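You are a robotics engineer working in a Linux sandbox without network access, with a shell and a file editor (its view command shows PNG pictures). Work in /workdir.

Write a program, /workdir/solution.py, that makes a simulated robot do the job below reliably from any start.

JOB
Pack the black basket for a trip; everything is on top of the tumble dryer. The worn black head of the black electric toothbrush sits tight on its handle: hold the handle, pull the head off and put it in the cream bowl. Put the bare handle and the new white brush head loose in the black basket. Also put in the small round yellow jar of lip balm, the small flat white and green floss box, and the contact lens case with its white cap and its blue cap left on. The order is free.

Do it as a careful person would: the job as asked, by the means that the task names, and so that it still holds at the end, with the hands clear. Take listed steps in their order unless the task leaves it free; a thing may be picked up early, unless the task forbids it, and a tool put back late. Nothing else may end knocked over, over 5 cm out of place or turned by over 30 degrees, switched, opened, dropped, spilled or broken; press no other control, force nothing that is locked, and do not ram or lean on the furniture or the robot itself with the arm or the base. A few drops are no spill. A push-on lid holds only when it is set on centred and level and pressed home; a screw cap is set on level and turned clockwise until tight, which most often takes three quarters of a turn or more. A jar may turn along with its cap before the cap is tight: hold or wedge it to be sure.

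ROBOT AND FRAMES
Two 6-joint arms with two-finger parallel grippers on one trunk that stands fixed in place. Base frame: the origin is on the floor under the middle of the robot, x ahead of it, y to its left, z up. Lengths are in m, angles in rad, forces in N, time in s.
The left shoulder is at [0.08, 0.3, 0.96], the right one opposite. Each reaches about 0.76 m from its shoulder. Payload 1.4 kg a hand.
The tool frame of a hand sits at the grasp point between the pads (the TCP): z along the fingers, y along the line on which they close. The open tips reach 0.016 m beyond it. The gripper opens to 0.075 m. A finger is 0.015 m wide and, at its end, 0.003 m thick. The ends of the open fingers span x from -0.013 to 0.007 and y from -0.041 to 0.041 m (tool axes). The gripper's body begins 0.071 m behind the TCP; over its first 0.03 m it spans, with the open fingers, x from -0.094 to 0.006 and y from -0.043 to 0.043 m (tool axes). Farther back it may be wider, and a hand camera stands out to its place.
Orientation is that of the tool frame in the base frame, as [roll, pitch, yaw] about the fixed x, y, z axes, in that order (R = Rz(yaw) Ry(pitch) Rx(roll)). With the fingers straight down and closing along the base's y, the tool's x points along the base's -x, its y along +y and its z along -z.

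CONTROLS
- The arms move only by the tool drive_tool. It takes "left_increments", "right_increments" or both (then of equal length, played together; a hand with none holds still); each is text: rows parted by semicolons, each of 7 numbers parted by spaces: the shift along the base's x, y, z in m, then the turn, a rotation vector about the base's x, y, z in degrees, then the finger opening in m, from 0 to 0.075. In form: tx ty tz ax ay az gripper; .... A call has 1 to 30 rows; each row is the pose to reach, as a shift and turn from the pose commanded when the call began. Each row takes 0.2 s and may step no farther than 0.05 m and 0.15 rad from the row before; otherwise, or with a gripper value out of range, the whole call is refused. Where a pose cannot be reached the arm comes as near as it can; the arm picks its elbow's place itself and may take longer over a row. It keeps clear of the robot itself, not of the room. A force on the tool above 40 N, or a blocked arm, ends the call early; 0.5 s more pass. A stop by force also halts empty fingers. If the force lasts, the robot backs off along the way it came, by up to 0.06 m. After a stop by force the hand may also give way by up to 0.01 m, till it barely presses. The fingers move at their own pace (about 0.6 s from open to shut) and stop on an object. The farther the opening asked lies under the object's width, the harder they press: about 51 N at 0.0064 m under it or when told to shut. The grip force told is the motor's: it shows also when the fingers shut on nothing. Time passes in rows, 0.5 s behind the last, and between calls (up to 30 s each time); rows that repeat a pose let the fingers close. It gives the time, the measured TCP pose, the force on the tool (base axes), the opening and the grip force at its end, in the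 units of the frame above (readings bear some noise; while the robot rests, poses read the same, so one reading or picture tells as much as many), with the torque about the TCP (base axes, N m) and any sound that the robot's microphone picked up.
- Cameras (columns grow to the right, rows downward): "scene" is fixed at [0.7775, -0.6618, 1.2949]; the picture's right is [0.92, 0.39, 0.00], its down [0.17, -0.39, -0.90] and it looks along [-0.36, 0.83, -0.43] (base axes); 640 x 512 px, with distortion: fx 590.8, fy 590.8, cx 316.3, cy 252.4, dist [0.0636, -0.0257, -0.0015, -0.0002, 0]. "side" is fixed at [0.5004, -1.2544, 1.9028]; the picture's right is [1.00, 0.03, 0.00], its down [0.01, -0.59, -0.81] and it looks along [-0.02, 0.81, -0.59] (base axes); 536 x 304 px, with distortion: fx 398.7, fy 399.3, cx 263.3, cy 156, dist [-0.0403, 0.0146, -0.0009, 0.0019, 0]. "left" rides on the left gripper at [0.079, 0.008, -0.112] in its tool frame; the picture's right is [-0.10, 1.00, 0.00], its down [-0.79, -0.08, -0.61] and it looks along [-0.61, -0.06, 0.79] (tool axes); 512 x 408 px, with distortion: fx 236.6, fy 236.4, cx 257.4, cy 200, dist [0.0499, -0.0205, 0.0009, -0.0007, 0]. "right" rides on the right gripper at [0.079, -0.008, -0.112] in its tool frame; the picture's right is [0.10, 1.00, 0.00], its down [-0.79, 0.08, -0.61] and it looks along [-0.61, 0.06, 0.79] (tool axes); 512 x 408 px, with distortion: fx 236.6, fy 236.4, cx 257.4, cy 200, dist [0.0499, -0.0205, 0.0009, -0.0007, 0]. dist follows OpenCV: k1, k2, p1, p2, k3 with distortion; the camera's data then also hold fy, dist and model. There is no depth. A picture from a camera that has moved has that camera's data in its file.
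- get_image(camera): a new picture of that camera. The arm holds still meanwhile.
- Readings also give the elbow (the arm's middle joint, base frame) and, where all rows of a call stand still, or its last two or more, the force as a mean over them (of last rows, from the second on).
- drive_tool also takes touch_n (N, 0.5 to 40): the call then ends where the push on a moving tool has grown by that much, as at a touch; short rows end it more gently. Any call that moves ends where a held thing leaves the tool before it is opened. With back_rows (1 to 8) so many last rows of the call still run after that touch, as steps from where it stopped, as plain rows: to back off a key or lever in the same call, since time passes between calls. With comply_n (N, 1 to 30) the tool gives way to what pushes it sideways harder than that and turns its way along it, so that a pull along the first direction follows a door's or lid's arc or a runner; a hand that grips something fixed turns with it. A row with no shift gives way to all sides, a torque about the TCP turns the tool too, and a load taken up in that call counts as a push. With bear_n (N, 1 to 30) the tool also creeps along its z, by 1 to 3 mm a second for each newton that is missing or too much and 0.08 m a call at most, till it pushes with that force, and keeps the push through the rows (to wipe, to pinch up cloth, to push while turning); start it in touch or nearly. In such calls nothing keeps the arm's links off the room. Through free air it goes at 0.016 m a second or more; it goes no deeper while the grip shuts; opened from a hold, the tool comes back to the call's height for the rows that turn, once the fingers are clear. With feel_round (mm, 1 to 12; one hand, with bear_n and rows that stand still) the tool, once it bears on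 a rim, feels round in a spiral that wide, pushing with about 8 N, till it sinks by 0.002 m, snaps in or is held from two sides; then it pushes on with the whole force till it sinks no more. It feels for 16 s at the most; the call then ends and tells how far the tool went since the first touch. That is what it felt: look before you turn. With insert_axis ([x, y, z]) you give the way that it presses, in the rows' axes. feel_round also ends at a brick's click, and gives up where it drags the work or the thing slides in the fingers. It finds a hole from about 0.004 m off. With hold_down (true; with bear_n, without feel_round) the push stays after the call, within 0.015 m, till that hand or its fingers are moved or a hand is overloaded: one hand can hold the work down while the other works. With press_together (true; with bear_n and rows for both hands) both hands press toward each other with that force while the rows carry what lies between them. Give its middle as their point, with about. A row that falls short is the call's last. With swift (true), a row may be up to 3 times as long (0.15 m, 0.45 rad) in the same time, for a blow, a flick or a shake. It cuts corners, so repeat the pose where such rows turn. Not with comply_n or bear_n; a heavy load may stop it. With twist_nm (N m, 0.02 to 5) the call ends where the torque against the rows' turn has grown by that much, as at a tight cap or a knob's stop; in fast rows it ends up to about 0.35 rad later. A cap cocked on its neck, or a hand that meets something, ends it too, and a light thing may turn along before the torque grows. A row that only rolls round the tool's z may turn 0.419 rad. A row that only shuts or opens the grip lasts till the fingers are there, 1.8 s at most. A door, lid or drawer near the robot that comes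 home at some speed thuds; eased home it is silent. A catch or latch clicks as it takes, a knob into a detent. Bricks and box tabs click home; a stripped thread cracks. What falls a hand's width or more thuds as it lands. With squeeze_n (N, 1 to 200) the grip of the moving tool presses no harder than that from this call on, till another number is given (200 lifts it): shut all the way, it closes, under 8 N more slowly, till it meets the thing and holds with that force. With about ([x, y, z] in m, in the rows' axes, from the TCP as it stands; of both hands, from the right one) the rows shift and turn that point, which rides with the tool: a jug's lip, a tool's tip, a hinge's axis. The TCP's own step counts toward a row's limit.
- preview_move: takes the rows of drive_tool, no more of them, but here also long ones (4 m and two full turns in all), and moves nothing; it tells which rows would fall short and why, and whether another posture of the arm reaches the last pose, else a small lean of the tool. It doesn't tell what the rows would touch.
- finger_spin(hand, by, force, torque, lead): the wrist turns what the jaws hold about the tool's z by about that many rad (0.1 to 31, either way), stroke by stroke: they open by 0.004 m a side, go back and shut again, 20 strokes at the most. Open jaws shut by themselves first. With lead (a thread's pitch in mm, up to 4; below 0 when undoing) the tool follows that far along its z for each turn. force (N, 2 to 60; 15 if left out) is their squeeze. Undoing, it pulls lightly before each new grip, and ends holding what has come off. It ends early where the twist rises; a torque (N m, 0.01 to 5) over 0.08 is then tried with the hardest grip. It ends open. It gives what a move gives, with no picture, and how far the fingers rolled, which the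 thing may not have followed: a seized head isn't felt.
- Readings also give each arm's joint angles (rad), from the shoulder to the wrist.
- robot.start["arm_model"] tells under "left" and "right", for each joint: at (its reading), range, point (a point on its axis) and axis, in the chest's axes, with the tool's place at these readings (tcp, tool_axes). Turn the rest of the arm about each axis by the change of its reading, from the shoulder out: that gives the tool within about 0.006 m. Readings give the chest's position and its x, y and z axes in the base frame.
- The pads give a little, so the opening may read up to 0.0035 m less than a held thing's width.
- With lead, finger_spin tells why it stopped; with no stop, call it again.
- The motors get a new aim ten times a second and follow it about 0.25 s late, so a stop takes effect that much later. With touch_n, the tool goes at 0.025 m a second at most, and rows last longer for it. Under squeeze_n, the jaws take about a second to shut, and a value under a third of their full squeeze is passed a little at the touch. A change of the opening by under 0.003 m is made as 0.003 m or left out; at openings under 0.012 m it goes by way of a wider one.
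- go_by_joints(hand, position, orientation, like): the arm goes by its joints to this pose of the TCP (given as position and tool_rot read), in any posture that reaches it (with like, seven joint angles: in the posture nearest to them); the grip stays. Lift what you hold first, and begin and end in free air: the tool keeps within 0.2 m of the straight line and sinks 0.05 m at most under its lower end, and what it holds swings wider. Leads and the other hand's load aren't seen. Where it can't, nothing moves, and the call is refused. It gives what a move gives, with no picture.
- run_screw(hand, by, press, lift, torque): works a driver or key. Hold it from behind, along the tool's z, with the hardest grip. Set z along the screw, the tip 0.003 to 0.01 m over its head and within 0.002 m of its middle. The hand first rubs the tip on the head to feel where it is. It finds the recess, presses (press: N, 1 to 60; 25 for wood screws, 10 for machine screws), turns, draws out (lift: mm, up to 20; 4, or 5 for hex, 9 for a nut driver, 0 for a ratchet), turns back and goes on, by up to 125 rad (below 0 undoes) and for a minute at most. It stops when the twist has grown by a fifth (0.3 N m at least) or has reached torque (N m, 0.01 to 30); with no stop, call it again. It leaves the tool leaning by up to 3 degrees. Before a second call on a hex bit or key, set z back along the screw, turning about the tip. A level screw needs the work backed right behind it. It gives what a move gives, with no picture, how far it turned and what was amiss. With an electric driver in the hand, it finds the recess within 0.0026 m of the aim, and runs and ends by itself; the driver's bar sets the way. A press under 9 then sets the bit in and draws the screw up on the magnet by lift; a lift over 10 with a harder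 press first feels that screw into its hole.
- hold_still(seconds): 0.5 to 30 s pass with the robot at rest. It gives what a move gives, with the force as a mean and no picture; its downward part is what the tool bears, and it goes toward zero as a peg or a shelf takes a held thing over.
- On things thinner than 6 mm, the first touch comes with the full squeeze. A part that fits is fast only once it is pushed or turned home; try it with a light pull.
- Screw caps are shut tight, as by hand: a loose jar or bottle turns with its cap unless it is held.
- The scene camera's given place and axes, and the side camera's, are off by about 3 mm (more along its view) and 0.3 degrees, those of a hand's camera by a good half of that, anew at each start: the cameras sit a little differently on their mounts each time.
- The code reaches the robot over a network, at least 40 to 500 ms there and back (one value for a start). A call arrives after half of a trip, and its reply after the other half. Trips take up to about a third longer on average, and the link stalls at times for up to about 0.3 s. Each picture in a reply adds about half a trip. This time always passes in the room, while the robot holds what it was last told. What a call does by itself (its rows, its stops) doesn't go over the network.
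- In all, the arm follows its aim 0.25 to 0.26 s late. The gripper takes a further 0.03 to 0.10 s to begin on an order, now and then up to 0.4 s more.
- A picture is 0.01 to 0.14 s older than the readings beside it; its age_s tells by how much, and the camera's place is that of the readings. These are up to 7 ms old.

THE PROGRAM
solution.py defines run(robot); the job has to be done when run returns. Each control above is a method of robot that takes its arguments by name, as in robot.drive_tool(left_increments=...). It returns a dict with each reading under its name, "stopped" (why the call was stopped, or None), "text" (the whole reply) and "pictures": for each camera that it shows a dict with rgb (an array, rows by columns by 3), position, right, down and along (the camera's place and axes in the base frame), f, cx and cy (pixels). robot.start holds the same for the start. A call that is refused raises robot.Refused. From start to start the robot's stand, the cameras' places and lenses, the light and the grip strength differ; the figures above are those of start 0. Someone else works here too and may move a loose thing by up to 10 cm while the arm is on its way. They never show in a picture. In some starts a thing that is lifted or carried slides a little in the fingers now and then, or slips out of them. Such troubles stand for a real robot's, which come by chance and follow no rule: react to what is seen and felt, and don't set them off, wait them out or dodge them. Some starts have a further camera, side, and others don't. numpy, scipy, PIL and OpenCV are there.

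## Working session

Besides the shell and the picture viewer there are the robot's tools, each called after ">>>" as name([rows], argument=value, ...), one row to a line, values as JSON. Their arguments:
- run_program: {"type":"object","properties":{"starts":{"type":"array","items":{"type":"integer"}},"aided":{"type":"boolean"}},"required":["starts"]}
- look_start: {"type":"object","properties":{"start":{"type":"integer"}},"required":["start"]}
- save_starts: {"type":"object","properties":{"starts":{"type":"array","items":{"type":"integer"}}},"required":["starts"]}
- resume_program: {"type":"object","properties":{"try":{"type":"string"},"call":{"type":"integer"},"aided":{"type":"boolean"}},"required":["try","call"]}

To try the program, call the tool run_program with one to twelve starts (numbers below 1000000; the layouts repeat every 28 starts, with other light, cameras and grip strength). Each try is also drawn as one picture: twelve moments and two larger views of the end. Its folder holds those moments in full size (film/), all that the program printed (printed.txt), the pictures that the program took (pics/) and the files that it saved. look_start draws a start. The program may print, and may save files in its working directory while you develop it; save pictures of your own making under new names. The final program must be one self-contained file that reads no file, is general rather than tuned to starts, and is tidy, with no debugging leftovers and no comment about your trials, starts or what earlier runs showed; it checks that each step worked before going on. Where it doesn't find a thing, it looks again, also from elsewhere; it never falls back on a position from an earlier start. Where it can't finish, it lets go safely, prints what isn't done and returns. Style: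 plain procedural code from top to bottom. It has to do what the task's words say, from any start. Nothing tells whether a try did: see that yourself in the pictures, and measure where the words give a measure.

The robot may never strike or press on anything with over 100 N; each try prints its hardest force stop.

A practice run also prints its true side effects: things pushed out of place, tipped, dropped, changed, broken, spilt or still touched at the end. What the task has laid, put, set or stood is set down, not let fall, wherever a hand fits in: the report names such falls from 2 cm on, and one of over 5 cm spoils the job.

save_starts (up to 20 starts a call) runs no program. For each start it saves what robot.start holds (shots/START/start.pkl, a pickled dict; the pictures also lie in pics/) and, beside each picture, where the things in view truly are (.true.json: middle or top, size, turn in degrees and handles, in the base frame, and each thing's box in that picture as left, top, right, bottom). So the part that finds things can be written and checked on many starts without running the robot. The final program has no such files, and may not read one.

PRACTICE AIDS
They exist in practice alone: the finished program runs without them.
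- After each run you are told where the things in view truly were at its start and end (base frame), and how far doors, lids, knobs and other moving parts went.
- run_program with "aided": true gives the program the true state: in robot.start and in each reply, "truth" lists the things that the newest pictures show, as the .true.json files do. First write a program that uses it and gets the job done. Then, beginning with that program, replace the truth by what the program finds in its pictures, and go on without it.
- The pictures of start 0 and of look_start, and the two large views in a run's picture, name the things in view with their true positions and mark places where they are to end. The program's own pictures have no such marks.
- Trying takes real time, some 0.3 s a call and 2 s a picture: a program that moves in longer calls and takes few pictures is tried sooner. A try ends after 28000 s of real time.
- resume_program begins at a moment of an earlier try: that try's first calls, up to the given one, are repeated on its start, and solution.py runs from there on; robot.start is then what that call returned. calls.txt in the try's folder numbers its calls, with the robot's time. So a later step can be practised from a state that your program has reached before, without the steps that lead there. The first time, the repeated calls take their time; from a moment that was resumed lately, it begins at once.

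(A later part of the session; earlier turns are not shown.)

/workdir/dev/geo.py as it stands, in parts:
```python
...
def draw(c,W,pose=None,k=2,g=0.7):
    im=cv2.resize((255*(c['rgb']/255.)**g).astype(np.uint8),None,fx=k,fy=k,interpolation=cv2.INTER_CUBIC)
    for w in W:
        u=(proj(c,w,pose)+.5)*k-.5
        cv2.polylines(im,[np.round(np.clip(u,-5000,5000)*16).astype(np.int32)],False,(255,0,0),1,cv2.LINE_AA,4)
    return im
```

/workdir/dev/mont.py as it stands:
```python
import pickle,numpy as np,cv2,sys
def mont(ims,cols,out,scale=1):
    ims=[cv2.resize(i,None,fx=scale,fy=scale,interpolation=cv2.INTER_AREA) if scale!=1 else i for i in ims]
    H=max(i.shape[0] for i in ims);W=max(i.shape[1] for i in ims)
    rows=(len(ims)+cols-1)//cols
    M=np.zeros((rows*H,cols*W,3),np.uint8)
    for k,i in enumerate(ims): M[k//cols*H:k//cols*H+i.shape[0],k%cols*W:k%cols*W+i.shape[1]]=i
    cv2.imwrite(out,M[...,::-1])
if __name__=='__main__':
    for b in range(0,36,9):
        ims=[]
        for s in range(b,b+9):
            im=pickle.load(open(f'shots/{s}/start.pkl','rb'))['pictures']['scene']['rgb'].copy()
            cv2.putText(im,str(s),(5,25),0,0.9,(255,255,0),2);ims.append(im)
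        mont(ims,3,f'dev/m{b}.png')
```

>>> run_program(starts=[1,3,5,6], aided=true)

```text
start 1: the program ran to its end; ended at 45 s after 46 calls; force stops 0; side effects: none; picture: runs/004_start1/film.png
truly, at the start (base frame, m): electric toothbrush middle [0.506, 0.22, 0.866], turned -90.0 degrees; black brush basket top [0.48, 0.08, 0.853], turned 0.0 degrees; lip balm jar middle [0.54, -0.03, 0.863], turned -90.0 degrees; sealed floss box middle [0.47, 0.32, 0.858], turned -90.0 degrees; new brush head middle [0.519, -0.131, 0.856], turned 0.0 degrees; worn brush head middle [0.389, 0.22, 0.865], turned -90.0 degrees; tumble dryer water tank middle [0.378, 0.308, 0.768], slid to 0.0 (shut 0.0, open 0.2); lather bowl middle [0.6, 0.32, 0.873], turned -90.0 degrees; tumble dryer program dial middle [0.296, 0.125, 0.776], turned to 0.0 degrees (shut 0.0, open 315.0); black brush basket middle [0.48, 0.08, 0.895], turned 0.0 degrees; white lens case cap middle [0.434, -0.04, 0.86], turned 0.0 degrees; blue lens case cap middle [0.466, -0.04, 0.86], turned 0.0 degrees; blue hand towel middle [0.581, 0.585, 0.858], its own corners [[0.428, 0.484, 0.855], [0.728, 0.484, 0.854], [0.729, 0.492, 0.863], [0.431, 0.493, 0.864]], 58% lying open; tooth mug middle [0.7, -0.1, 0.898], turned -90.0 degrees; plug middle [0.844, -0.31, 0.873], turned -90.0 degrees
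truly, at the end (base frame, m): electric toothbrush middle [0.506, 0.22, 0.866], turned -90.0 degrees; black brush basket top [0.48, 0.08, 0.853], turned 0.0 degrees; lip balm jar middle [0.54, -0.03, 0.863], turned -90.0 degrees; sealed floss box middle [0.393, 0.349, 0.858], turned -93.0 degrees; contact lens case middle [0.45, -0.04, 0.856], turned 0.0 degrees; new brush head middle [0.519, -0.131, 0.856], turned 0.0 degrees; white lens case cap middle [0.434, -0.04, 0.86], turned 0.0 degrees; worn brush head middle [0.389, 0.22, 0.865], turned -90.0 degrees; blue lens case cap middle [0.466, -0.04, 0.86], turned 0.0 degrees; tumble dryer water tank middle [0.378, 0.308, 0.768], slid to 0.0 (shut 0.0, open 0.2); tumble dryer power button middle [0.304, -0.03, 0.76], slid to -0.0 (shut 0.0, open 0.002); lather bowl middle [0.6, 0.32, 0.873], turned -90.0 degrees; black brush basket middle [0.48, 0.08, 0.895], turned 0.0 degrees; tumble dryer program dial middle [0.296, 0.125, 0.776], turned to 0.0 degrees (shut 0.0, open 315.0); tooth mug middle [0.7, -0.1, 0.898], turned -90.0 degrees; blue hand towel middle [0.581, 0.585, 0.858], its own corners [[0.428, 0.484, 0.855], [0.728, 0.484, 0.854], [0.729, 0.492, 0.863], [0.431, 0.493, 0.864]], 58% lying open
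truly, parts that move: tumble dryer water tank slides from 0 (shut) to 200 (open) mm: 0 at the start, 0 to 0 on the way, 0 at the end; tumble dryer program dial turns from 0 (shut) to 315 (open) degrees: 0 at the start, 0 to 0 on the way, 0 at the end; tumble dryer start button slides from 0 (shut) to 2 (open) mm: -0 at the start, -0 to -0 on the way, -0 at the end; tumble dryer power button slides from 0 (shut) to 2 (open) mm: -0 at the start, -0 to -0 on the way, -0 at the end; washing machine start button slides from 0 (shut) to 2 (open) mm: -0 at the start, -0 to -0 on the way, -0 at the end; washing machine power button slides from 0 (shut) to 2 (open) mm: -0 at the start, -0 to -0 on the way, -0 at the end
-1.4, 0.4, 1.0] None 14.1
right [ 0.46 -0.06  0.92] [ 1.9 -1.7 -0.4] [-0.5  0.1  0.2] [3.9, 2.1, 2.3] None 14.1
left [0.38 0.25 0.91] [ 0.6  1.8 -1.3] [0.3 0.3 0.4] [5.0, -0.5, 0.6] None 16.5
right [ 0.52 -0.12  0.9 ] [-2.1 -0.3  2.8] [-0.1 -0.2 -0.1] [-7.5, -2.5, -0.4] None 16.5
left [0.4  0.28 0.97] [-1.  -1.4  0. ] [-0.4 -0.2 -0.8] [-4.3, 0.6, -1.5] None 19.5
right [ 0.42 -0.07  0.97] [-0.4 -1.8 -6.7] [-0.5  1.2  0.2] [3.1, 2.0, -1.2] None 19.5
left [0.32 0.24 0.99] [ 3.5  1.6 -1. ] [-0.1 -0.3  0.7] [2.2, 0.0, 1.2] None 22.7
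right [ 0.32 -0.06  0.99] [ 3.3  0.3 -3.3] [-0.3  0.1 -0.5] [2.3, 1.9, 0.5] None 22.7
left [0.38 0.32 0.91] [ 1.7 -0.5  4.8] [ 0.2 -0.6 -0.6] [0.1, -1.1, 1.2] None 25.3
right [ 0.38 -0.12  0.91] [ 0.2  1.1 -1.5] [0.1 0.6 0.3] [3.2, 1.9, 0.4] None 25.3
left [0.38  0.32  0.845] [ 0.9  0.  34.9] [ 0.2 -0.6 -0.3] [-4.9, -0.2, -1.4] stopped in row 9 (left hand): the force on the tool changed by as much as was asked; the commanded pose now lies on the row's line, as far along as the tool got 28.6
TOUCH [0.3809, 0.32, 0.8799] time: 28.6
left_position: [0.3809, 0.32, 0.8799]
left_tool_rot: [3.138, 0.272, 3.136]
left_contact_force: [-4.9, -0.2, -1.4]
left_ft_torque: [-0.03, -0.03, -0.04]
left_finger_gap: 0.0294
left_finger_force: 0.1
left_joint angles: [-0.061, 0.176, 0.0, 2.028, 0.667, 1.555, -0.063]
left_elbow: [0.126, 0
left [0.381 0.32  0.88 ] [ 0.  -0.1  0. ] [ 0.1 -0.6 -0.3] [-0.5, 0.6, 0.4] None 30.0
left [0.381 0.32  0.877] [ 0.4 -0.1  2.9] [ 0.1 -0.7 -0.3] [0.9, -0.1, 1.9] None 31.1
left [0.381 0.32  0.874] [2.  0.3 5.8] [ 0.2 -1.  -0.3] [0.2, -0.4, 2.4] None 32.3
left [0.381 0.32  0.871] [ 2.8 -0.2  8.4] [ 0.2 -1.3 -0.3] [1.2, 0.2, 5.7] None 33.4
left [0.38 0.32 0.91] [-1.5  0.2 -4.6] [ 0.1  0.5 -0.2] [1.0, -0.4, -1.7] None 34.7
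right [ 0.38  -0.12   0.845] [ 1.7  1.7 23.1] [ 0.5 -0.   0.4] [1.7, 1.2, 0.0] stopped in row 11 (right hand): the force on the tool changed by as much as was asked; the commanded pose now lies on the row's line, as far along as the tool got 38.0
TOUCH [0.3817, -0.1183, 0.8681] 
right [ 0.382 -0.118  0.868] [-1.1 -0.4 -0.2] [0.3 0.3 0.4] [-2.7, -1.9, -0.5] None 39.5
right [ 0.382 -0.118  0.865] [-1.1  0.   2.6] [0.3 0.3 0.5] [-3.3, -1.1, 2.4] None 40.7
right [ 0.382 -0.118  0.862] [-0.9 -0.5  5.4] [0.3 0.3 0.4] [-0.5, -0.2, 3.3] None 41.8
right [ 0.382 -0.118  0.859] [-1.1 -0.3  8.4] [0.3 0.3 0.4] [-0.3, 0.8, 5.7] None 43.0
right [ 0.38 -0.12  0.91] [-3.9  0.1 -6.5] [0.  1.3 0.4] [1.7, 0.6, -1.7] None 44.3

start 3: the program ran to its end; ended at 38 s after 46 calls; force stops 0; side effects: none; picture: runs/004_start3/film.png
truly, at the start (base frame, m): electric toothbrush middle [0.556, 0.12, 0.866], turned -90.0 degrees; black brush basket top [0.53, -0.02, 0.853], turned 0.0 degrees; lip balm jar middle [0.59, -0.13, 0.863], turned -90.0 degrees; sealed floss box middle [0.52, 0.22, 0.858], turned -90.0 degrees; contact lens case middle [0.5, -0.14, 0.856], turned 0.0 degrees; new brush head middle [0.569, -0.231, 0.856], turned 0.0 degrees; tumble dryer start button middle [0.354, -0.235, 0.76], slid to -0.0 (shut 0.0, open 0.002); tumble dryer water tank middle [0.428, 0.208, 0.768], slid to 0.0 (shut 0.0, open 0.2); washing machine start button middle [0.374, 0.395, 0.76], slid to -0.0 (shut 0.0, open 0.002); white lens case cap middle [0.484, -0.14, 0.86], turned 0.0 degrees; worn brush head middle [0.439, 0.12, 0.865], turned -90.0 degrees; blue lens case cap middle [0.516, -0.14, 0.86], turned 0.0 degrees; tumble dryer power button middle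 [0.354, -0.13, 0.76], slid to -0.0 (shut 0.0, open 0.002); washing machine power button middle [0.374, 0.5, 0.76], slid to -0.0 (shut 0.0, open 0.002); lather bowl middle [0.65, 0.22, 0.873], turned -90.0 degrees; blue hand towel middle [0.631, 0.485, 0.858], its own corners [[0.478, 0.384, 0.855], [0.778, 0.384, 0.854], [0.779, 0.392, 0.863], [0.481, 0.393, 0.864]], 58% lying open
truly, at the end (base frame, m): electric toothbrush middle [0.556, 0.12, 0.866], turned -90.0 degrees; black brush basket top [0.53, -0.02, 0.853], turned 0.0 degrees; lip balm jar middle [0.59, -0.13, 0.863], turned -90.0 degrees; sealed floss box middle [0.52, 0.22, 0.858], turned -90.0 degrees; contact lens case middle [0.5, -0.14, 0.856], turned 0.0 degrees; new brush head middle [0.569, -0.231, 0.856], turned 0.0 degrees; white lens case cap middle [0.484, -0.14, 0.86], turned 0.0 degrees; worn brush head middle [0.439, 0.12, 0.865], turned -90.0 degrees; blue lens case cap middle [0.516, -0.14, 0.86], turned 0.0 degrees; tumble dryer water tank middle [0.428, 0.208, 0.768], slid to 0.0 (shut 0.0, open 0.2); lather bowl middle [0.65, 0.22, 0.873], turned -90.0 degrees; black brush basket middle [0.53, -0.02, 0.895], turned 0.0 degrees; tumble dryer program dial middle [0.346, 0.025, 0.776], turned to 0.0 degrees (shut 0.0, open 315.0); tooth mug middle [0.75, -0.2, 0.898], turned -90.0 degrees; blue hand towel middle [0.631, 0.485, 0.858], its own corners [[0.478, 0.384, 0.855], [0.778, 0.384, 0.854], [0.779, 0.392, 0.863], [0.481, 0.393, 0.864]], 58% lying open
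truly, parts that move: tumble dryer start button slides from 0 (shut) to 2 (open) mm: -0 at the start, -0 to -0 on the way, -0 at the end; tumble dryer water tank slides from 0 (shut) to 200 (open) mm: 0 at the start, 0 to 0 on the way, 0 at the end; washing machine start button slides from 0 (shut) to 2 (open) mm: -0 at the start, -0 to -0 on the way, -0 at the end; tumble dryer power button slides from 0 (shut) to 2 (open) mm: -0 at the start, -0 to -0 on the way, -0 at the end; washing machine power button slides from 0 (shut) to 2 (open) mm: -0 at the start, -0 to -0 on the way, -0 at the end; tumble dryer program dial turns from 0 (shut) to 315 (open) degrees: 0 at the start, 0 to 0 on the way, 0 at the end
.6, -0.1] None 11.1
right [ 0.51 -0.16  0.92] [ 0.2 -0.8 -5.4] [ 0.1  0.7 -0. ] [6.2, 2.3, 1.3] None 11.1
left [0.43 0.15 0.91] [ 0.5  2.3 -4.8] [0.3 0.6 0.6] [5.3, -2.0, -0.1] None 13.1
right [ 0.57 -0.22  0.9 ] [-0.2  1.1  3.4] [ 0.  -0.6 -0.2] [-9.7, -1.0, -1.5] None 13.1
left [0.45 0.18 0.97] [-1.5 -2.6  2.6] [-0.3 -0.6 -0.6] [-5.4, 0.8, -2.9] None 15.7
right [ 0.47 -0.17  0.97] [ 2.3  0.2 -5.6] [0.3 0.5 0.1] [3.0, 0.2, -0.4] None 15.7
left [0.37 0.14 0.99] [ 2.2  1.2 -4.3] [0.4 0.  0.5] [2.7, -0.4, -0.6] None 18.4
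right [ 0.37 -0.16  0.99] [ 3.1 -0.9 -3.3] [-0.1 -0.  -0.8] [3.4, 1.4, 1.1] None 18.4
left [0.43 0.22 0.91] [ 0.3 -1.7  2.3] [-0.2 -0.1 -0.7] [0.8, 0.5, 0.9] None 20.6
right [ 0.43 -0.22  0.91] [1.6 2.6 6.1] [ 0.3 -0.7  0.3] [-0.2, -0.4, 1.3] None 20.6
left [0.43  0.22  0.845] [-1.5 -1.9 24.6] [-0.1  0.1 -0.5] [-1.5, -0.5, -0.1] stopped in row 11 (left hand): the force on the tool changed by as much as was asked; the commanded pose now lies on the row's line, as far along as the tool got 23.8
TOUCH [0.4285, 0.2181, 0.8696] time: 23.8
left_position: [0.4285, 0.2181, 0.8696]
left_tool_rot: [-3.14, 0.26, 3.133]
left_contact_force: [-1.5, -0.5, -0.1]
left_ft_torque: [-0.03, 0.01, -0.02]
left_finger_gap: 0.03
left_finger_force: 0.1
left_joint angles: [0.218, 0.4, 0.0, 1.775, 0.712, 1.621, 0.202]
left_elbow: [0.1799, 0.273,
left [0.428 0.218 0.87 ] [0.1 0.5 0. ] [-0.1  0.1 -0.5] [-0.8, -0.1, 0.4] None 25.0
left [0.428 0.218 0.867] [1.6 0.1 2.6] [-0.2 -0.3 -0.4] [0.5, 0.2, 1.2] None 26.1
left [0.428 0.218 0.864] [1.6 0.2 5.5] [-0.2 -0.3 -0.4] [0.3, -1.1, 2.8] None 27.1
left [0.428 0.218 0.861] [1.6 0.2 8.3] [-0.2 -0.3 -0.4] [0.8, -1.0, 6.4] None 28.1
left [0.43 0.22 0.91] [-0.6  0.8 -5.4] [-0.1  0.4 -0.1] [-5.5, 0.6, -2.5] None 29.3
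right [ 0.43  -0.22   0.845] [ 1.5  3.6 21.4] [ 0.4 -0.9  0.4] [-2.3, -1.2, -0.2] stopped in row 13 (right hand): the force on the tool changed by as much as was asked; the commanded pose now lies on the row's line, as far along as the tool got 32.7
TOUCH [0.4315, -0.2164, 0.8664] 
right [ 0.432 -0.216  0.866] [ 0.1 -0.4  0.1] [ 0.4 -1.   0.3] [0.0, -0.2, -0.4] None 33.9
right [ 0.432 -0.216  0.863] [ 0.2 -0.4  3. ] [ 0.4 -1.   0.3] [2.6, 0.8, 1.4] None 35.0
right [ 0.432 -0.216  0.86 ] [ 0.2 -0.2  5.8] [ 0.4 -1.   0.4] [2.5, 0.1, 3.6] None 36.0
right [ 0.432 -0.216  0.857] [ 0.2 -0.3  8.7] [ 0.4 -1.   0.3] [3.2, 0.9, 5.4] None 37.0
right [ 0.43 -0.22  0.91] [-1.5 -0.6 -5.4] [-0.1  0.2  0.3] [-0.1, 0.7, -3.2] None 38.2

start 5: the program ran to its end; ended at 47 s after 46 calls; force stops 0; side effects: none; picture: runs/004_start5/film.png
truly, at the start (base frame, m): electric toothbrush middle [0.506, 0.17, 0.866], turned -90.0 degrees; black brush basket top [0.48, 0.03, 0.853], turned 0.0 degrees; lip balm jar middle [0.54, -0.08, 0.863], turned -90.0 degrees; sealed floss box middle [0.47, 0.27, 0.858], turned -90.0 degrees; contact lens case middle [0.45, -0.09, 0.856], turned 0.0 degrees; new brush head middle [0.519, -0.181, 0.856], turned 0.0 degrees; tumble dryer water tank middle [0.378, 0.258, 0.768], slid to 0.0 (shut 0.0, open 0.2); worn brush head middle [0.389, 0.17, 0.865], turned -90.0 degrees; washing machine start button middle [0.324, 0.445, 0.76], slid to -0.0 (shut 0.0, open 0.002); lather bowl middle [0.6, 0.27, 0.873], turned -90.0 degrees; white lens case cap middle [0.434, -0.09, 0.86], turned 0.0 degrees; blue lens case cap middle [0.466, -0.09, 0.86], turned 0.0 degrees; tumble dryer program dial middle [0.296, 0.075, 0.776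], turned to 0.0 degrees (shut 0.0, open 315.0); black brush basket middle [0.48, 0.03, 0.895], turned 0.0 degrees; blue hand towel middle [0.581, 0.535, 0.858], its own corners [[0.428, 0.434, 0.855], [0.728, 0.434, 0.854], [0.729, 0.442, 0.863], [0.431, 0.443, 0.864]], 58% lying open; tooth mug middle [0.7, -0.15, 0.898], turned -90.0 degrees
truly, at the end (base frame, m): electric toothbrush middle [0.506, 0.17, 0.866], turned -90.0 degrees; black brush basket top [0.48, 0.03, 0.853], turned 0.0 degrees; lip balm jar middle [0.54, -0.08, 0.863], turned -90.0 degrees; sealed floss box middle [0.47, 0.27, 0.858], turned -90.0 degrees; contact lens case middle [0.45, -0.09, 0.856], turned 0.0 degrees; new brush head middle [0.519, -0.181, 0.856], turned 0.0 degrees; white lens case cap middle [0.434, -0.09, 0.86], turned 0.0 degrees; worn brush head middle [0.389, 0.17, 0.865], turned -90.0 degrees; blue lens case cap middle [0.466, -0.09, 0.86], turned 0.0 degrees; tumble dryer water tank middle [0.378, 0.258, 0.768], slid to 0.0 (shut 0.0, open 0.2); tumble dryer power button middle [0.304, -0.08, 0.76], slid to -0.0 (shut 0.0, open 0.002); lather bowl middle [0.6, 0.27, 0.873], turned -90.0 degrees; black brush basket middle [0.48, 0.03, 0.895], turned 0.0 degrees; tumble dryer program dial middle [0.296, 0.075, 0.776], turned to 0.0 degrees (shut 0.0, open 315.0); tooth mug middle [0.7, -0.15, 0.898], turned -90.0 degrees; blue hand towel middle [0.581, 0.535, 0.858], its own corners [[0.428, 0.434, 0.855], [0.728, 0.434, 0.854], [0.729, 0.442, 0.863], [0.431, 0.443, 0.864]], 58% lying open
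truly, parts that move: tumble dryer water tank slides from 0 (shut) to 200 (open) mm: 0 at the start, 0 to 0 on the way, 0 at the end; washing machine start button slides from 0 (shut) to 2 (open) mm: -0 at the start, -0 to -0 on the way, -0 at the end; tumble dryer program dial turns from 0 (shut) to 315 (open) degrees: 0 at the start, 0 to 0 on the way, 0 at the end; tumble dryer start button slides from 0 (shut) to 2 (open) mm: -0 at the start, -0 to -0 on the way, -0 at the end; tumble dryer power button slides from 0 (shut) to 2 (open) mm: -0 at the start, -0 to -0 on the way, -0 at the end
.2] None 14.4
right [ 0.46 -0.11  0.92] [ 1.5 -1.1  1.6] [-0.2 -0.1  0.3] [2.5, 0.9, 1.1] None 14.4
left [0.38 0.2  0.91] [ 1.4  3.2 -1.2] [0.5 0.6 0.4] [4.0, -1.2, 0.6] None 17.0
right [ 0.52 -0.17  0.9 ] [-1.3 -2.7  4. ] [-0.1 -0.7 -0.1] [-6.4, -0.5, -1.6] None 17.0
left [0.4  0.23 0.97] [-1.  -1.7  0.8] [-0.2 -0.1 -0.5] [-3.2, -0.3, -1.2] None 20.1
right [ 0.42 -0.12  0.97] [ 1.9  0.8 -2.7] [0.3 0.2 0.3] [3.8, 1.3, 0.8] None 20.1
left [0.32 0.19 0.99] [ 3.3  0.9 -2.6] [ 0.3 -0.4  0.4] [2.8, -0.3, 1.0] None 23.4
right [ 0.32 -0.11  0.99] [ 1.8  0.3 -2.6] [-0.2  0.2 -0.4] [0.2, -0.6, -1.9] None 23.4
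left [0.38 0.27 0.91] [ 1.4 -0.5  2.8] [-0.3 -0.4 -0.4] [-1.2, 0.0, 1.3] None 26.3
right [ 0.38 -0.17  0.91] [-0.2  1.8  0.7] [0.1 0.3 0.5] [2.0, 1.4, 0.6] None 26.3
left [0.38  0.27  0.845] [ 1.4 -1.3 20.4] [-0.3 -0.3 -0.4] [1.6, -0.5, 0.2] stopped in row 12 (left hand): the force on the tool changed by as much as was asked; the commanded pose now lies on the row's line, as far along as the tool got 30.3
TOUCH [0.3814, 0.2687, 0.8654] time: 30.3
left_position: [0.3814, 0.2687, 0.8654]
left_tool_rot: [-3.137, 0.267, 3.135]
left_contact_force: [1.6, -0.5, 0.2]
left_ft_torque: [0.04, 0.07, -0.02]
left_finger_gap: 0.0304
left_finger_force: 0.1
left_joint angles: [0.094, 0.208, 0.0, 2.051, 0.616, 1.588, 0.084]
left_elbow: [0.1342, 0.2
left [0.381 0.269 0.865] [-0.2  0.5  0. ] [-0.1 -0.2 -0.2] [0.3, 0.4, -0.6] None 31.8
left [0.381 0.269 0.862] [-0.2  0.3  2.9] [-0.1 -0.3 -0.2] [1.6, 0.9, 1.9] None 33.0
left [0.381 0.269 0.859] [-0.2  0.9  5.9] [-0.1 -0.3 -0.1] [2.3, 0.0, 5.4] None 34.2
left [0.381 0.269 0.856] [-0.2  1.1  8.8] [-0.1 -0.3 -0.1] [3.5, -1.1, 6.3] None 35.4
left [0.38 0.27 0.91] [-3.1  4.4 -3.3] [ 0.6  0.4 -0.1] [-1.1, 0.3, -0.6] None 36.8
right [ 0.38  -0.17   0.845] [ 1.3  3.  24.4] [ 0.4 -0.3  0.6] [1.1, 1.3, -0.1] stopped in row 11 (right hand): the force on the tool changed by as much as was asked; the commanded pose now lies on the row's line, as far along as the tool got 40.2
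TOUCH [0.3813, -0.167, 0.8694] 
right [ 0.381 -0.167  0.869] [-0.1  0.2  0. ] [ 0.4 -0.3  0.6] [-1.6, 0.0, 0.1] None 41.9
right [ 0.381 -0.167  0.866] [ 0.  -0.1  2.9] [ 0.4 -0.3  0.6] [2.4, 1.7, 1.5] None 43.1
right [ 0.381 -0.167  0.863] [-0.1  0.1  5.7] [ 0.4 -0.3  0.6] [3.7, 1.0, 4.4] None 44.2
right [ 0.381 -0.167  0.86 ] [ 0.1 -0.2  8.5] [ 0.4 -0.3  0.5] [3.3, 1.2, 6.5] None 45.4
right [ 0.38 -0.17  0.91] [-4.  -3.7 -6.9] [-0.2  0.7  0.3] [-0.2, 1.0, -1.8] None 46.9

start 6: the program ran to its end; ended at 38 s after 46 calls; force stops 0; side effects: none; picture: runs/004_start6/film.png
truly, at the start (base frame, m): electric toothbrush middle [0.556, 0.12, 0.866], turned -90.0 degrees; lip balm jar middle [0.59, -0.13, 0.863], turned -90.0 degrees; sealed floss box middle [0.52, 0.22, 0.858], turned -90.0 degrees; contact lens case middle [0.5, -0.14, 0.856], turned 0.0 degrees; new brush head middle [0.569, -0.231, 0.856], turned 0.0 degrees; tumble dryer start button middle [0.354, -0.235, 0.76], slid to -0.0 (shut 0.0, open 0.002); tumble dryer water tank middle [0.428, 0.208, 0.768], slid to 0.0 (shut 0.0, open 0.2); washing machine start button middle [0.374, 0.395, 0.76], slid to -0.0 (shut 0.0, open 0.002); worn brush head middle [0.439, 0.12, 0.865], turned -90.0 degrees; white lens case cap middle [0.484, -0.14, 0.86], turned 0.0 degrees; blue lens case cap middle [0.516, -0.14, 0.86], turned 0.0 degrees; tumble dryer power button middle [0.354, -0.13, 0.76], slid to -0.0 (shut 0.0, open 0.002); washing machine power button middle [0.374, 0.5, 0.76], slid to -0.0 (shut 0.0, open 0.002); lather bowl middle [0.65, 0.22, 0.873], turned -90.0 degrees; blue hand towel middle [0.631, 0.485, 0.858], its own corners [[0.478, 0.384, 0.855], [0.778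, 0.384, 0.854], [0.779, 0.392, 0.863], [0.481, 0.393, 0.864]], 58% lying open; black brush basket middle [0.53, -0.02, 0.895], turned 0.0 degrees
truly, at the end (base frame, m): electric toothbrush middle [0.556, 0.12, 0.866], turned -90.0 degrees; black brush basket top [0.53, -0.02, 0.853], turned 0.0 degrees; lip balm jar middle [0.59, -0.13, 0.863], turned -90.0 degrees; sealed floss box middle [0.52, 0.22, 0.858], turned -90.0 degrees; contact lens case middle [0.5, -0.14, 0.856], turned 0.0 degrees; new brush head middle [0.569, -0.231, 0.856], turned 0.0 degrees; white lens case cap middle [0.484, -0.14, 0.86], turned 0.0 degrees; worn brush head middle [0.439, 0.12, 0.865], turned -90.0 degrees; blue lens case cap middle [0.516, -0.14, 0.86], turned 0.0 degrees; tumble dryer water tank middle [0.428, 0.208, 0.768], slid to 0.0 (shut 0.0, open 0.2); black brush basket middle [0.53, -0.02, 0.895], turned 0.0 degrees; lather bowl middle [0.65, 0.22, 0.873], turned -90.0 degrees; tooth mug middle [0.75, -0.2, 0.898], turned -90.0 degrees; blue hand towel middle [0.631, 0.485, 0.858], its own corners [[0.478, 0.384, 0.855], [0.778, 0.384, 0.854], [0.779, 0.392, 0.863], [0.481, 0.393, 0.864]], 58% lying open
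truly, parts that move: tumble dryer start button slides from 0 (shut) to 2 (open) mm: -0 at the start, -0 to -0 on the way, -0 at the end; tumble dryer water tank slides from 0 (shut) to 200 (open) mm: 0 at the start, 0 to 0 on the way, 0 at the end; washing machine start button slides from 0 (shut) to 2 (open) mm: -0 at the start, -0 to -0 on the way, -0 at the end; tumble dryer power button slides from 0 (shut) to 2 (open) mm: -0 at the start, -0 to -0 on the way, -0 at the end; washing machine power button slides from 0 (shut) to 2 (open) mm: -0 at the start, -0 to -0 on the way, -0 at the end; tumble dryer program dial turns from 0 (shut) to 315 (open) degrees: 0 at the start, 0 to 0 on the way, 0 at the end
 -0.1] [-7.2, 2.9, -0.5] None 10.9
right [ 0.51 -0.16  0.92] [-0.6 -0.7 -5.5] [-0.1  0.6  0.2] [5.9, 1.7, 1.1] None 10.9
left [0.43 0.15 0.91] [ 0.8  2.4 -4. ] [0.5 0.5 0.6] [5.4, -1.8, 1.1] None 12.8
right [ 0.57 -0.22  0.9 ] [ 1.1 -1.4  3.8] [ 0.  -0.5 -0.4] [-7.8, -1.5, -1.4] None 12.8
left [0.45 0.18 0.97] [-2.3 -3.7  0. ] [-0.2  0.  -0.5] [-5.2, 1.6, -1.9] None 15.3
right [ 0.47 -0.17  0.97] [ 1.7  1.5 -0.8] [ 0.3 -0.1  0.5] [4.3, 1.1, 1.4] None 15.3
left [0.37 0.14 0.99] [ 2.2  1.9 -3.7] [0.4 0.3 0.4] [2.5, -0.2, -0.2] None 18.1
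right [ 0.37 -0.16  0.99] [ 3.   0.3 -3.2] [-0.4 -0.2 -0.7] [8.0, 2.4, 2.9] None 18.1
left [0.43 0.22 0.91] [ 0.7 -2.   5.3] [-0.4 -0.5 -0.3] [2.3, -2.7, 2.0] None 20.2
right [ 0.43 -0.22  0.91] [-0.   0.   6.5] [ 0.3 -0.5  0.5] [0.3, 1.0, 1.9] None 20.2
left [0.43  0.22  0.845] [ 1.4 -2.1 21.8] [-0.4 -0.3 -0.3] [0.1, -0.2, -0.3] stopped in row 12 (left hand): the force on the tool changed by as much as was asked; the commanded pose now lies on the row's line, as far along as the tool got 23.5
TOUCH [0.4314, 0.2179, 0.8668] time: 23.5
left_position: [0.4314, 0.2179, 0.8668]
left_tool_rot: [-3.135, 0.267, 3.138]
left_contact_force: [0.1, -0.2, -0.3]
left_ft_torque: [0.0, 0.02, 0.0]
left_finger_gap: 0.0304
left_finger_force: 0.0
left_joint angles: [0.215, 0.408, 0.0, 1.777, 0.695, 1.62, 0.206]
left_elbow: [0.1819, 0.2729
left [0.431 0.218 0.867] [0. 0. 0.] [-0.4 -0.3 -0.3] [0.0, 0.6, -0.2] None 24.7
left [0.431 0.218 0.864] [0.1 0.2 2.8] [-0.4 -0.3 -0.2] [0.8, -1.0, 3.5] None 25.7
left [0.431 0.218 0.861] [0.1 0.  5.6] [-0.4 -0.3 -0.2] [1.0, -1.0, 5.0] None 26.7
left [0.431 0.218 0.858] [ 0.  -0.2  8.5] [-0.4 -0.5 -0.3] [2.7, -0.8, 6.8] None 27.7
left [0.43 0.22 0.91] [-0.3  1.2 -6.7] [-0.1  0.2 -0.2] [-0.6, -0.5, -2.8] None 28.9
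right [ 0.43  -0.22   0.845] [ 1.   1.2 18.5] [ 0.4 -0.8  0.6] [0.0, 0.4, 1.0] stopped in row 14 (right hand): the force on the tool changed by as much as was asked; the commanded pose now lies on the row's line, as far along as the tool got 32.4
TOUCH [0.431, -0.2188, 0.8635] 
right [ 0.431 -0.219  0.864] [0. 0. 0.] [ 0.4 -0.8  0.6] [0.7, 0.0, -0.1] None 33.6
right [ 0.431 -0.219  0.86 ] [0.  0.1 2.9] [ 0.4 -0.9  0.6] [1.3, 0.5, 2.8] None 34.6
right [ 0.431 -0.219  0.858] [-0.1  0.5  5.8] [ 0.4 -0.9  0.6] [3.1, 0.1, 4.6] None 35.6
right [ 0.431 -0.219  0.854] [0.  0.  8.7] [ 0.4 -0.9  0.6] [2.1, 1.6, 6.3] None 36.6
right [ 0.43 -0.22  0.91] [ 1.3 -0.4 -5.8] [ 0.3 -0.3  0.5] [0.6, 0.3, -1.7] None 37.8
```

```bash
cd /workdir; python3 - <<'E'
import sys; sys.path.insert(0,'/workdir/dev')
from geo import *
from mont import mont
st,log=pickle.load(open('runs/004_start3/log.pkl','rb'))
ims=[draw(log[i][1]['pictures'][log[i][0]],[],k=1.85,g=0.6)[:400] for i in (4,5,10,11,12,13,21,23)]
mont(ims,2,'dev/v.png')
E
```

```text
(no output)
```

View /workdir/dev/v.png

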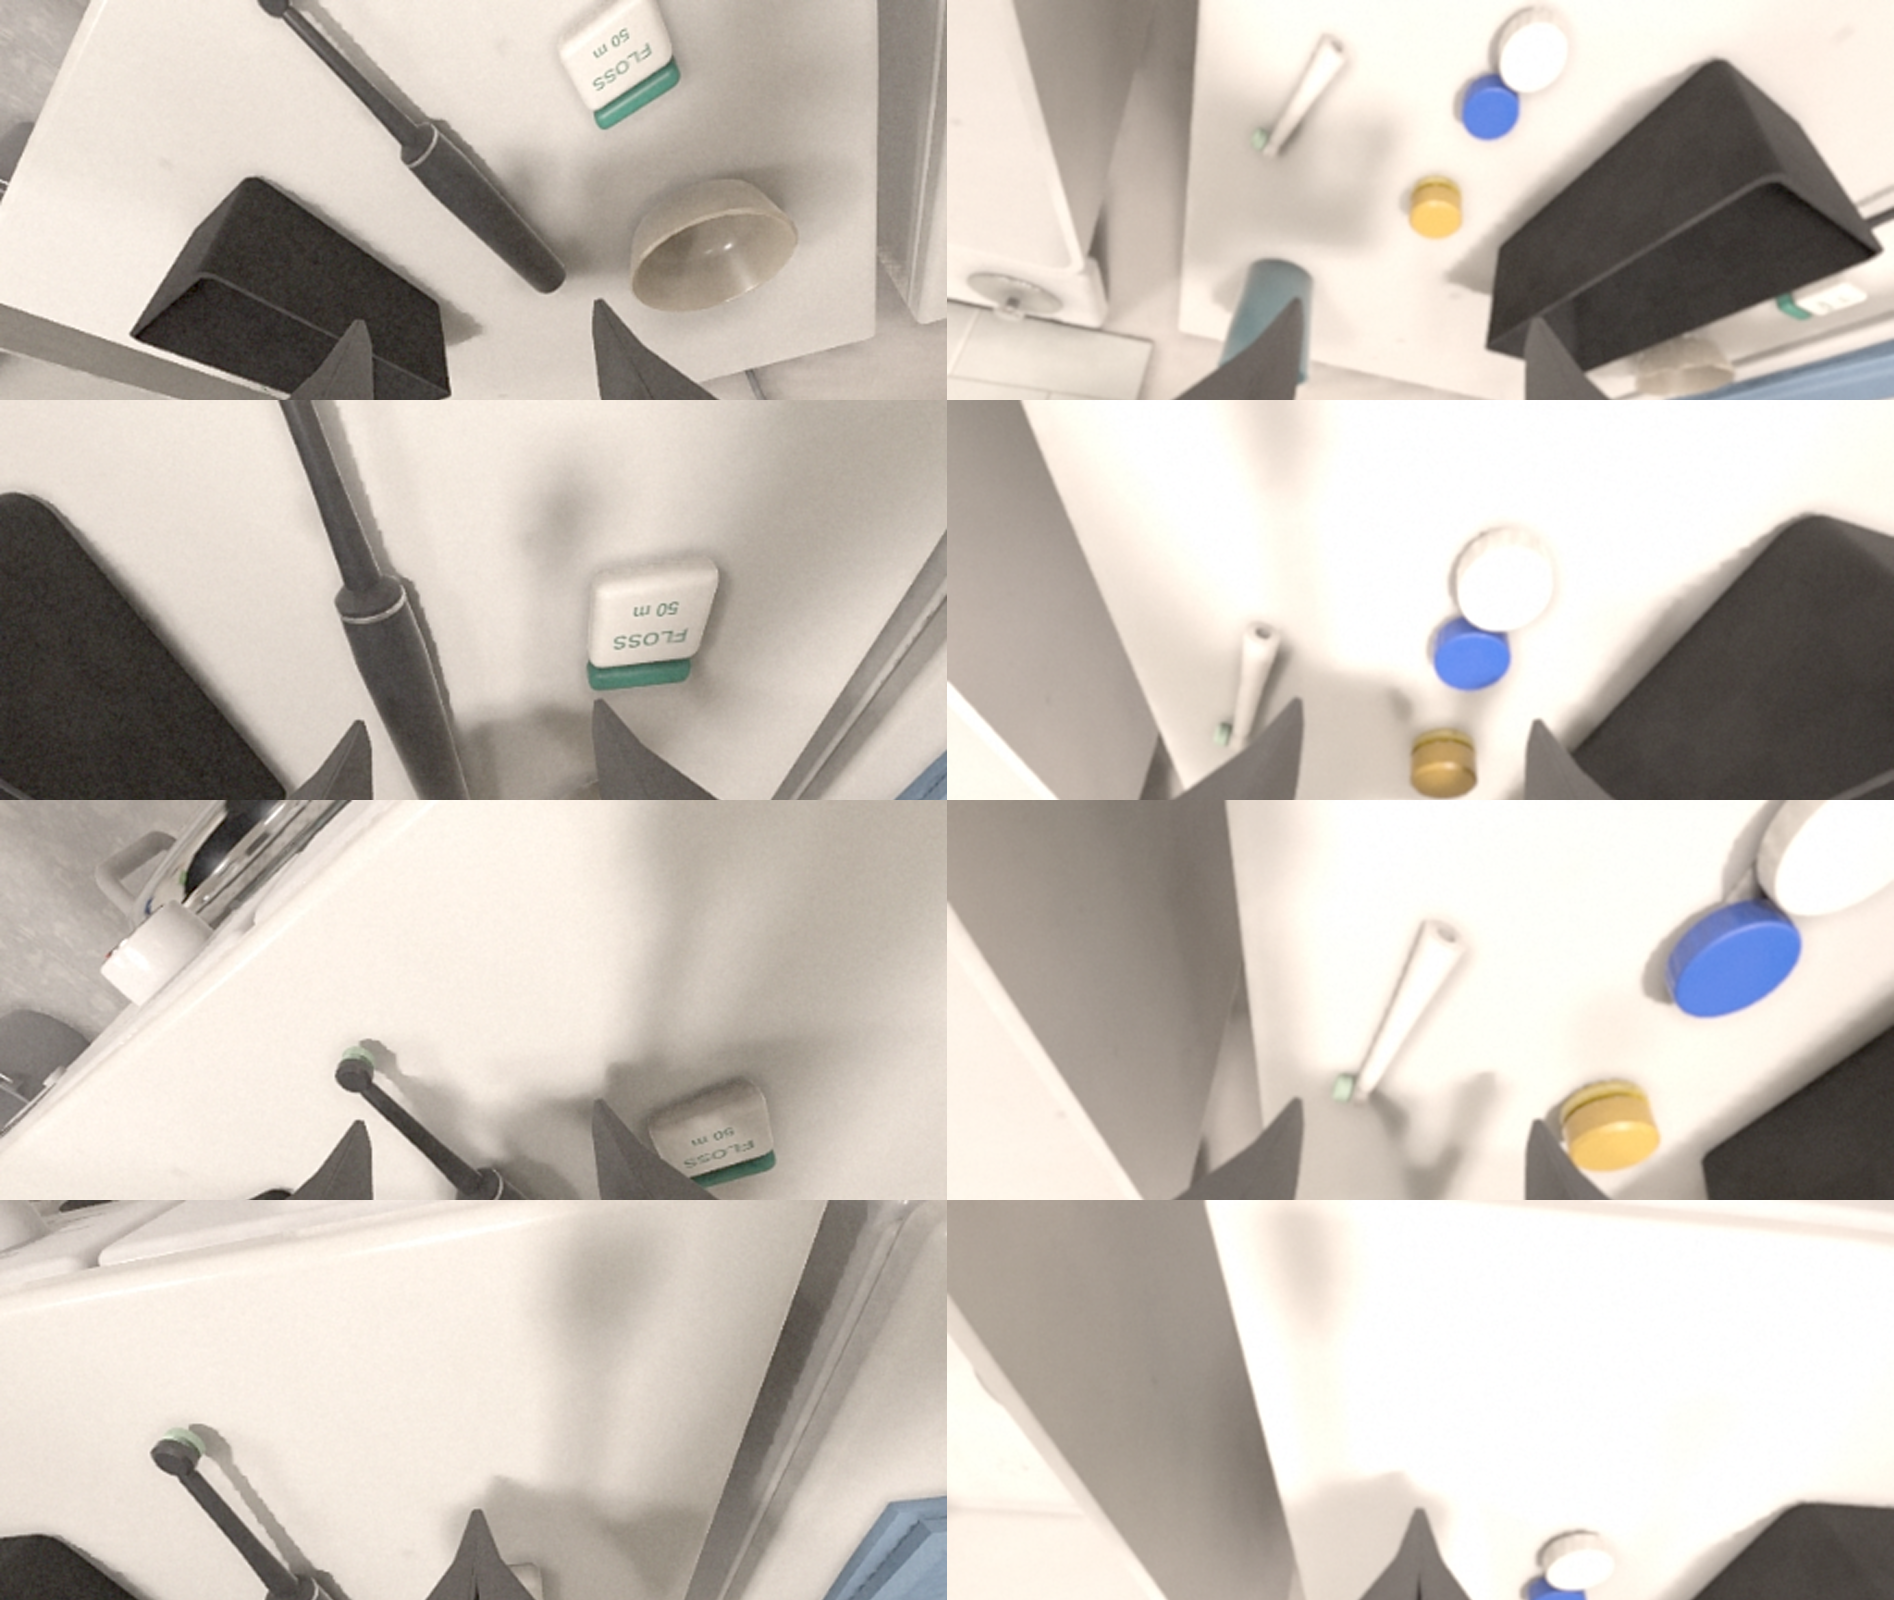

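```bash
cd /workdir; python3 - <<'E'
import sys; sys.path.insert(0,'/workdir/dev')
from geo import *
from mont import mont
st,log=pickle.load(open('runs/004_start3/log.pkl','rb'))
ims=[]
for i in (12,18,21):
    c=log[i][1]['pictures'][log[i][0]]
    print(log[i][0],log[i][2][log[i][0]+'_finger_gap'])
    im=draw(c,[],k=3,g=0.5)[450:1150].copy()
    for x in range(0,512,20):
        cv2.line(im,(x*3+1,0),(x*3+1,699),(255,0,0) if x%100==0 else (200,200,255),1); 
        if x%40==0: cv2.putText(im,str(x),(x*3+2,12),0,0.45,(255,0,0),1)
    for y in range(160,390,20):
        cv2.line(im,(0,y*3+1-450),(1535,y*3+1-450),(255,0,0) if y%100==0 else (200,200,255),1); cv2.putText(im,str(y),(2,y*3-450),0,0.45,(255,0,0),1)
    ims.append(im[:640])
mont(ims,1,'dev/v.png')
E
```

```text
left 0.0749
left 0.03
left 0.0
```

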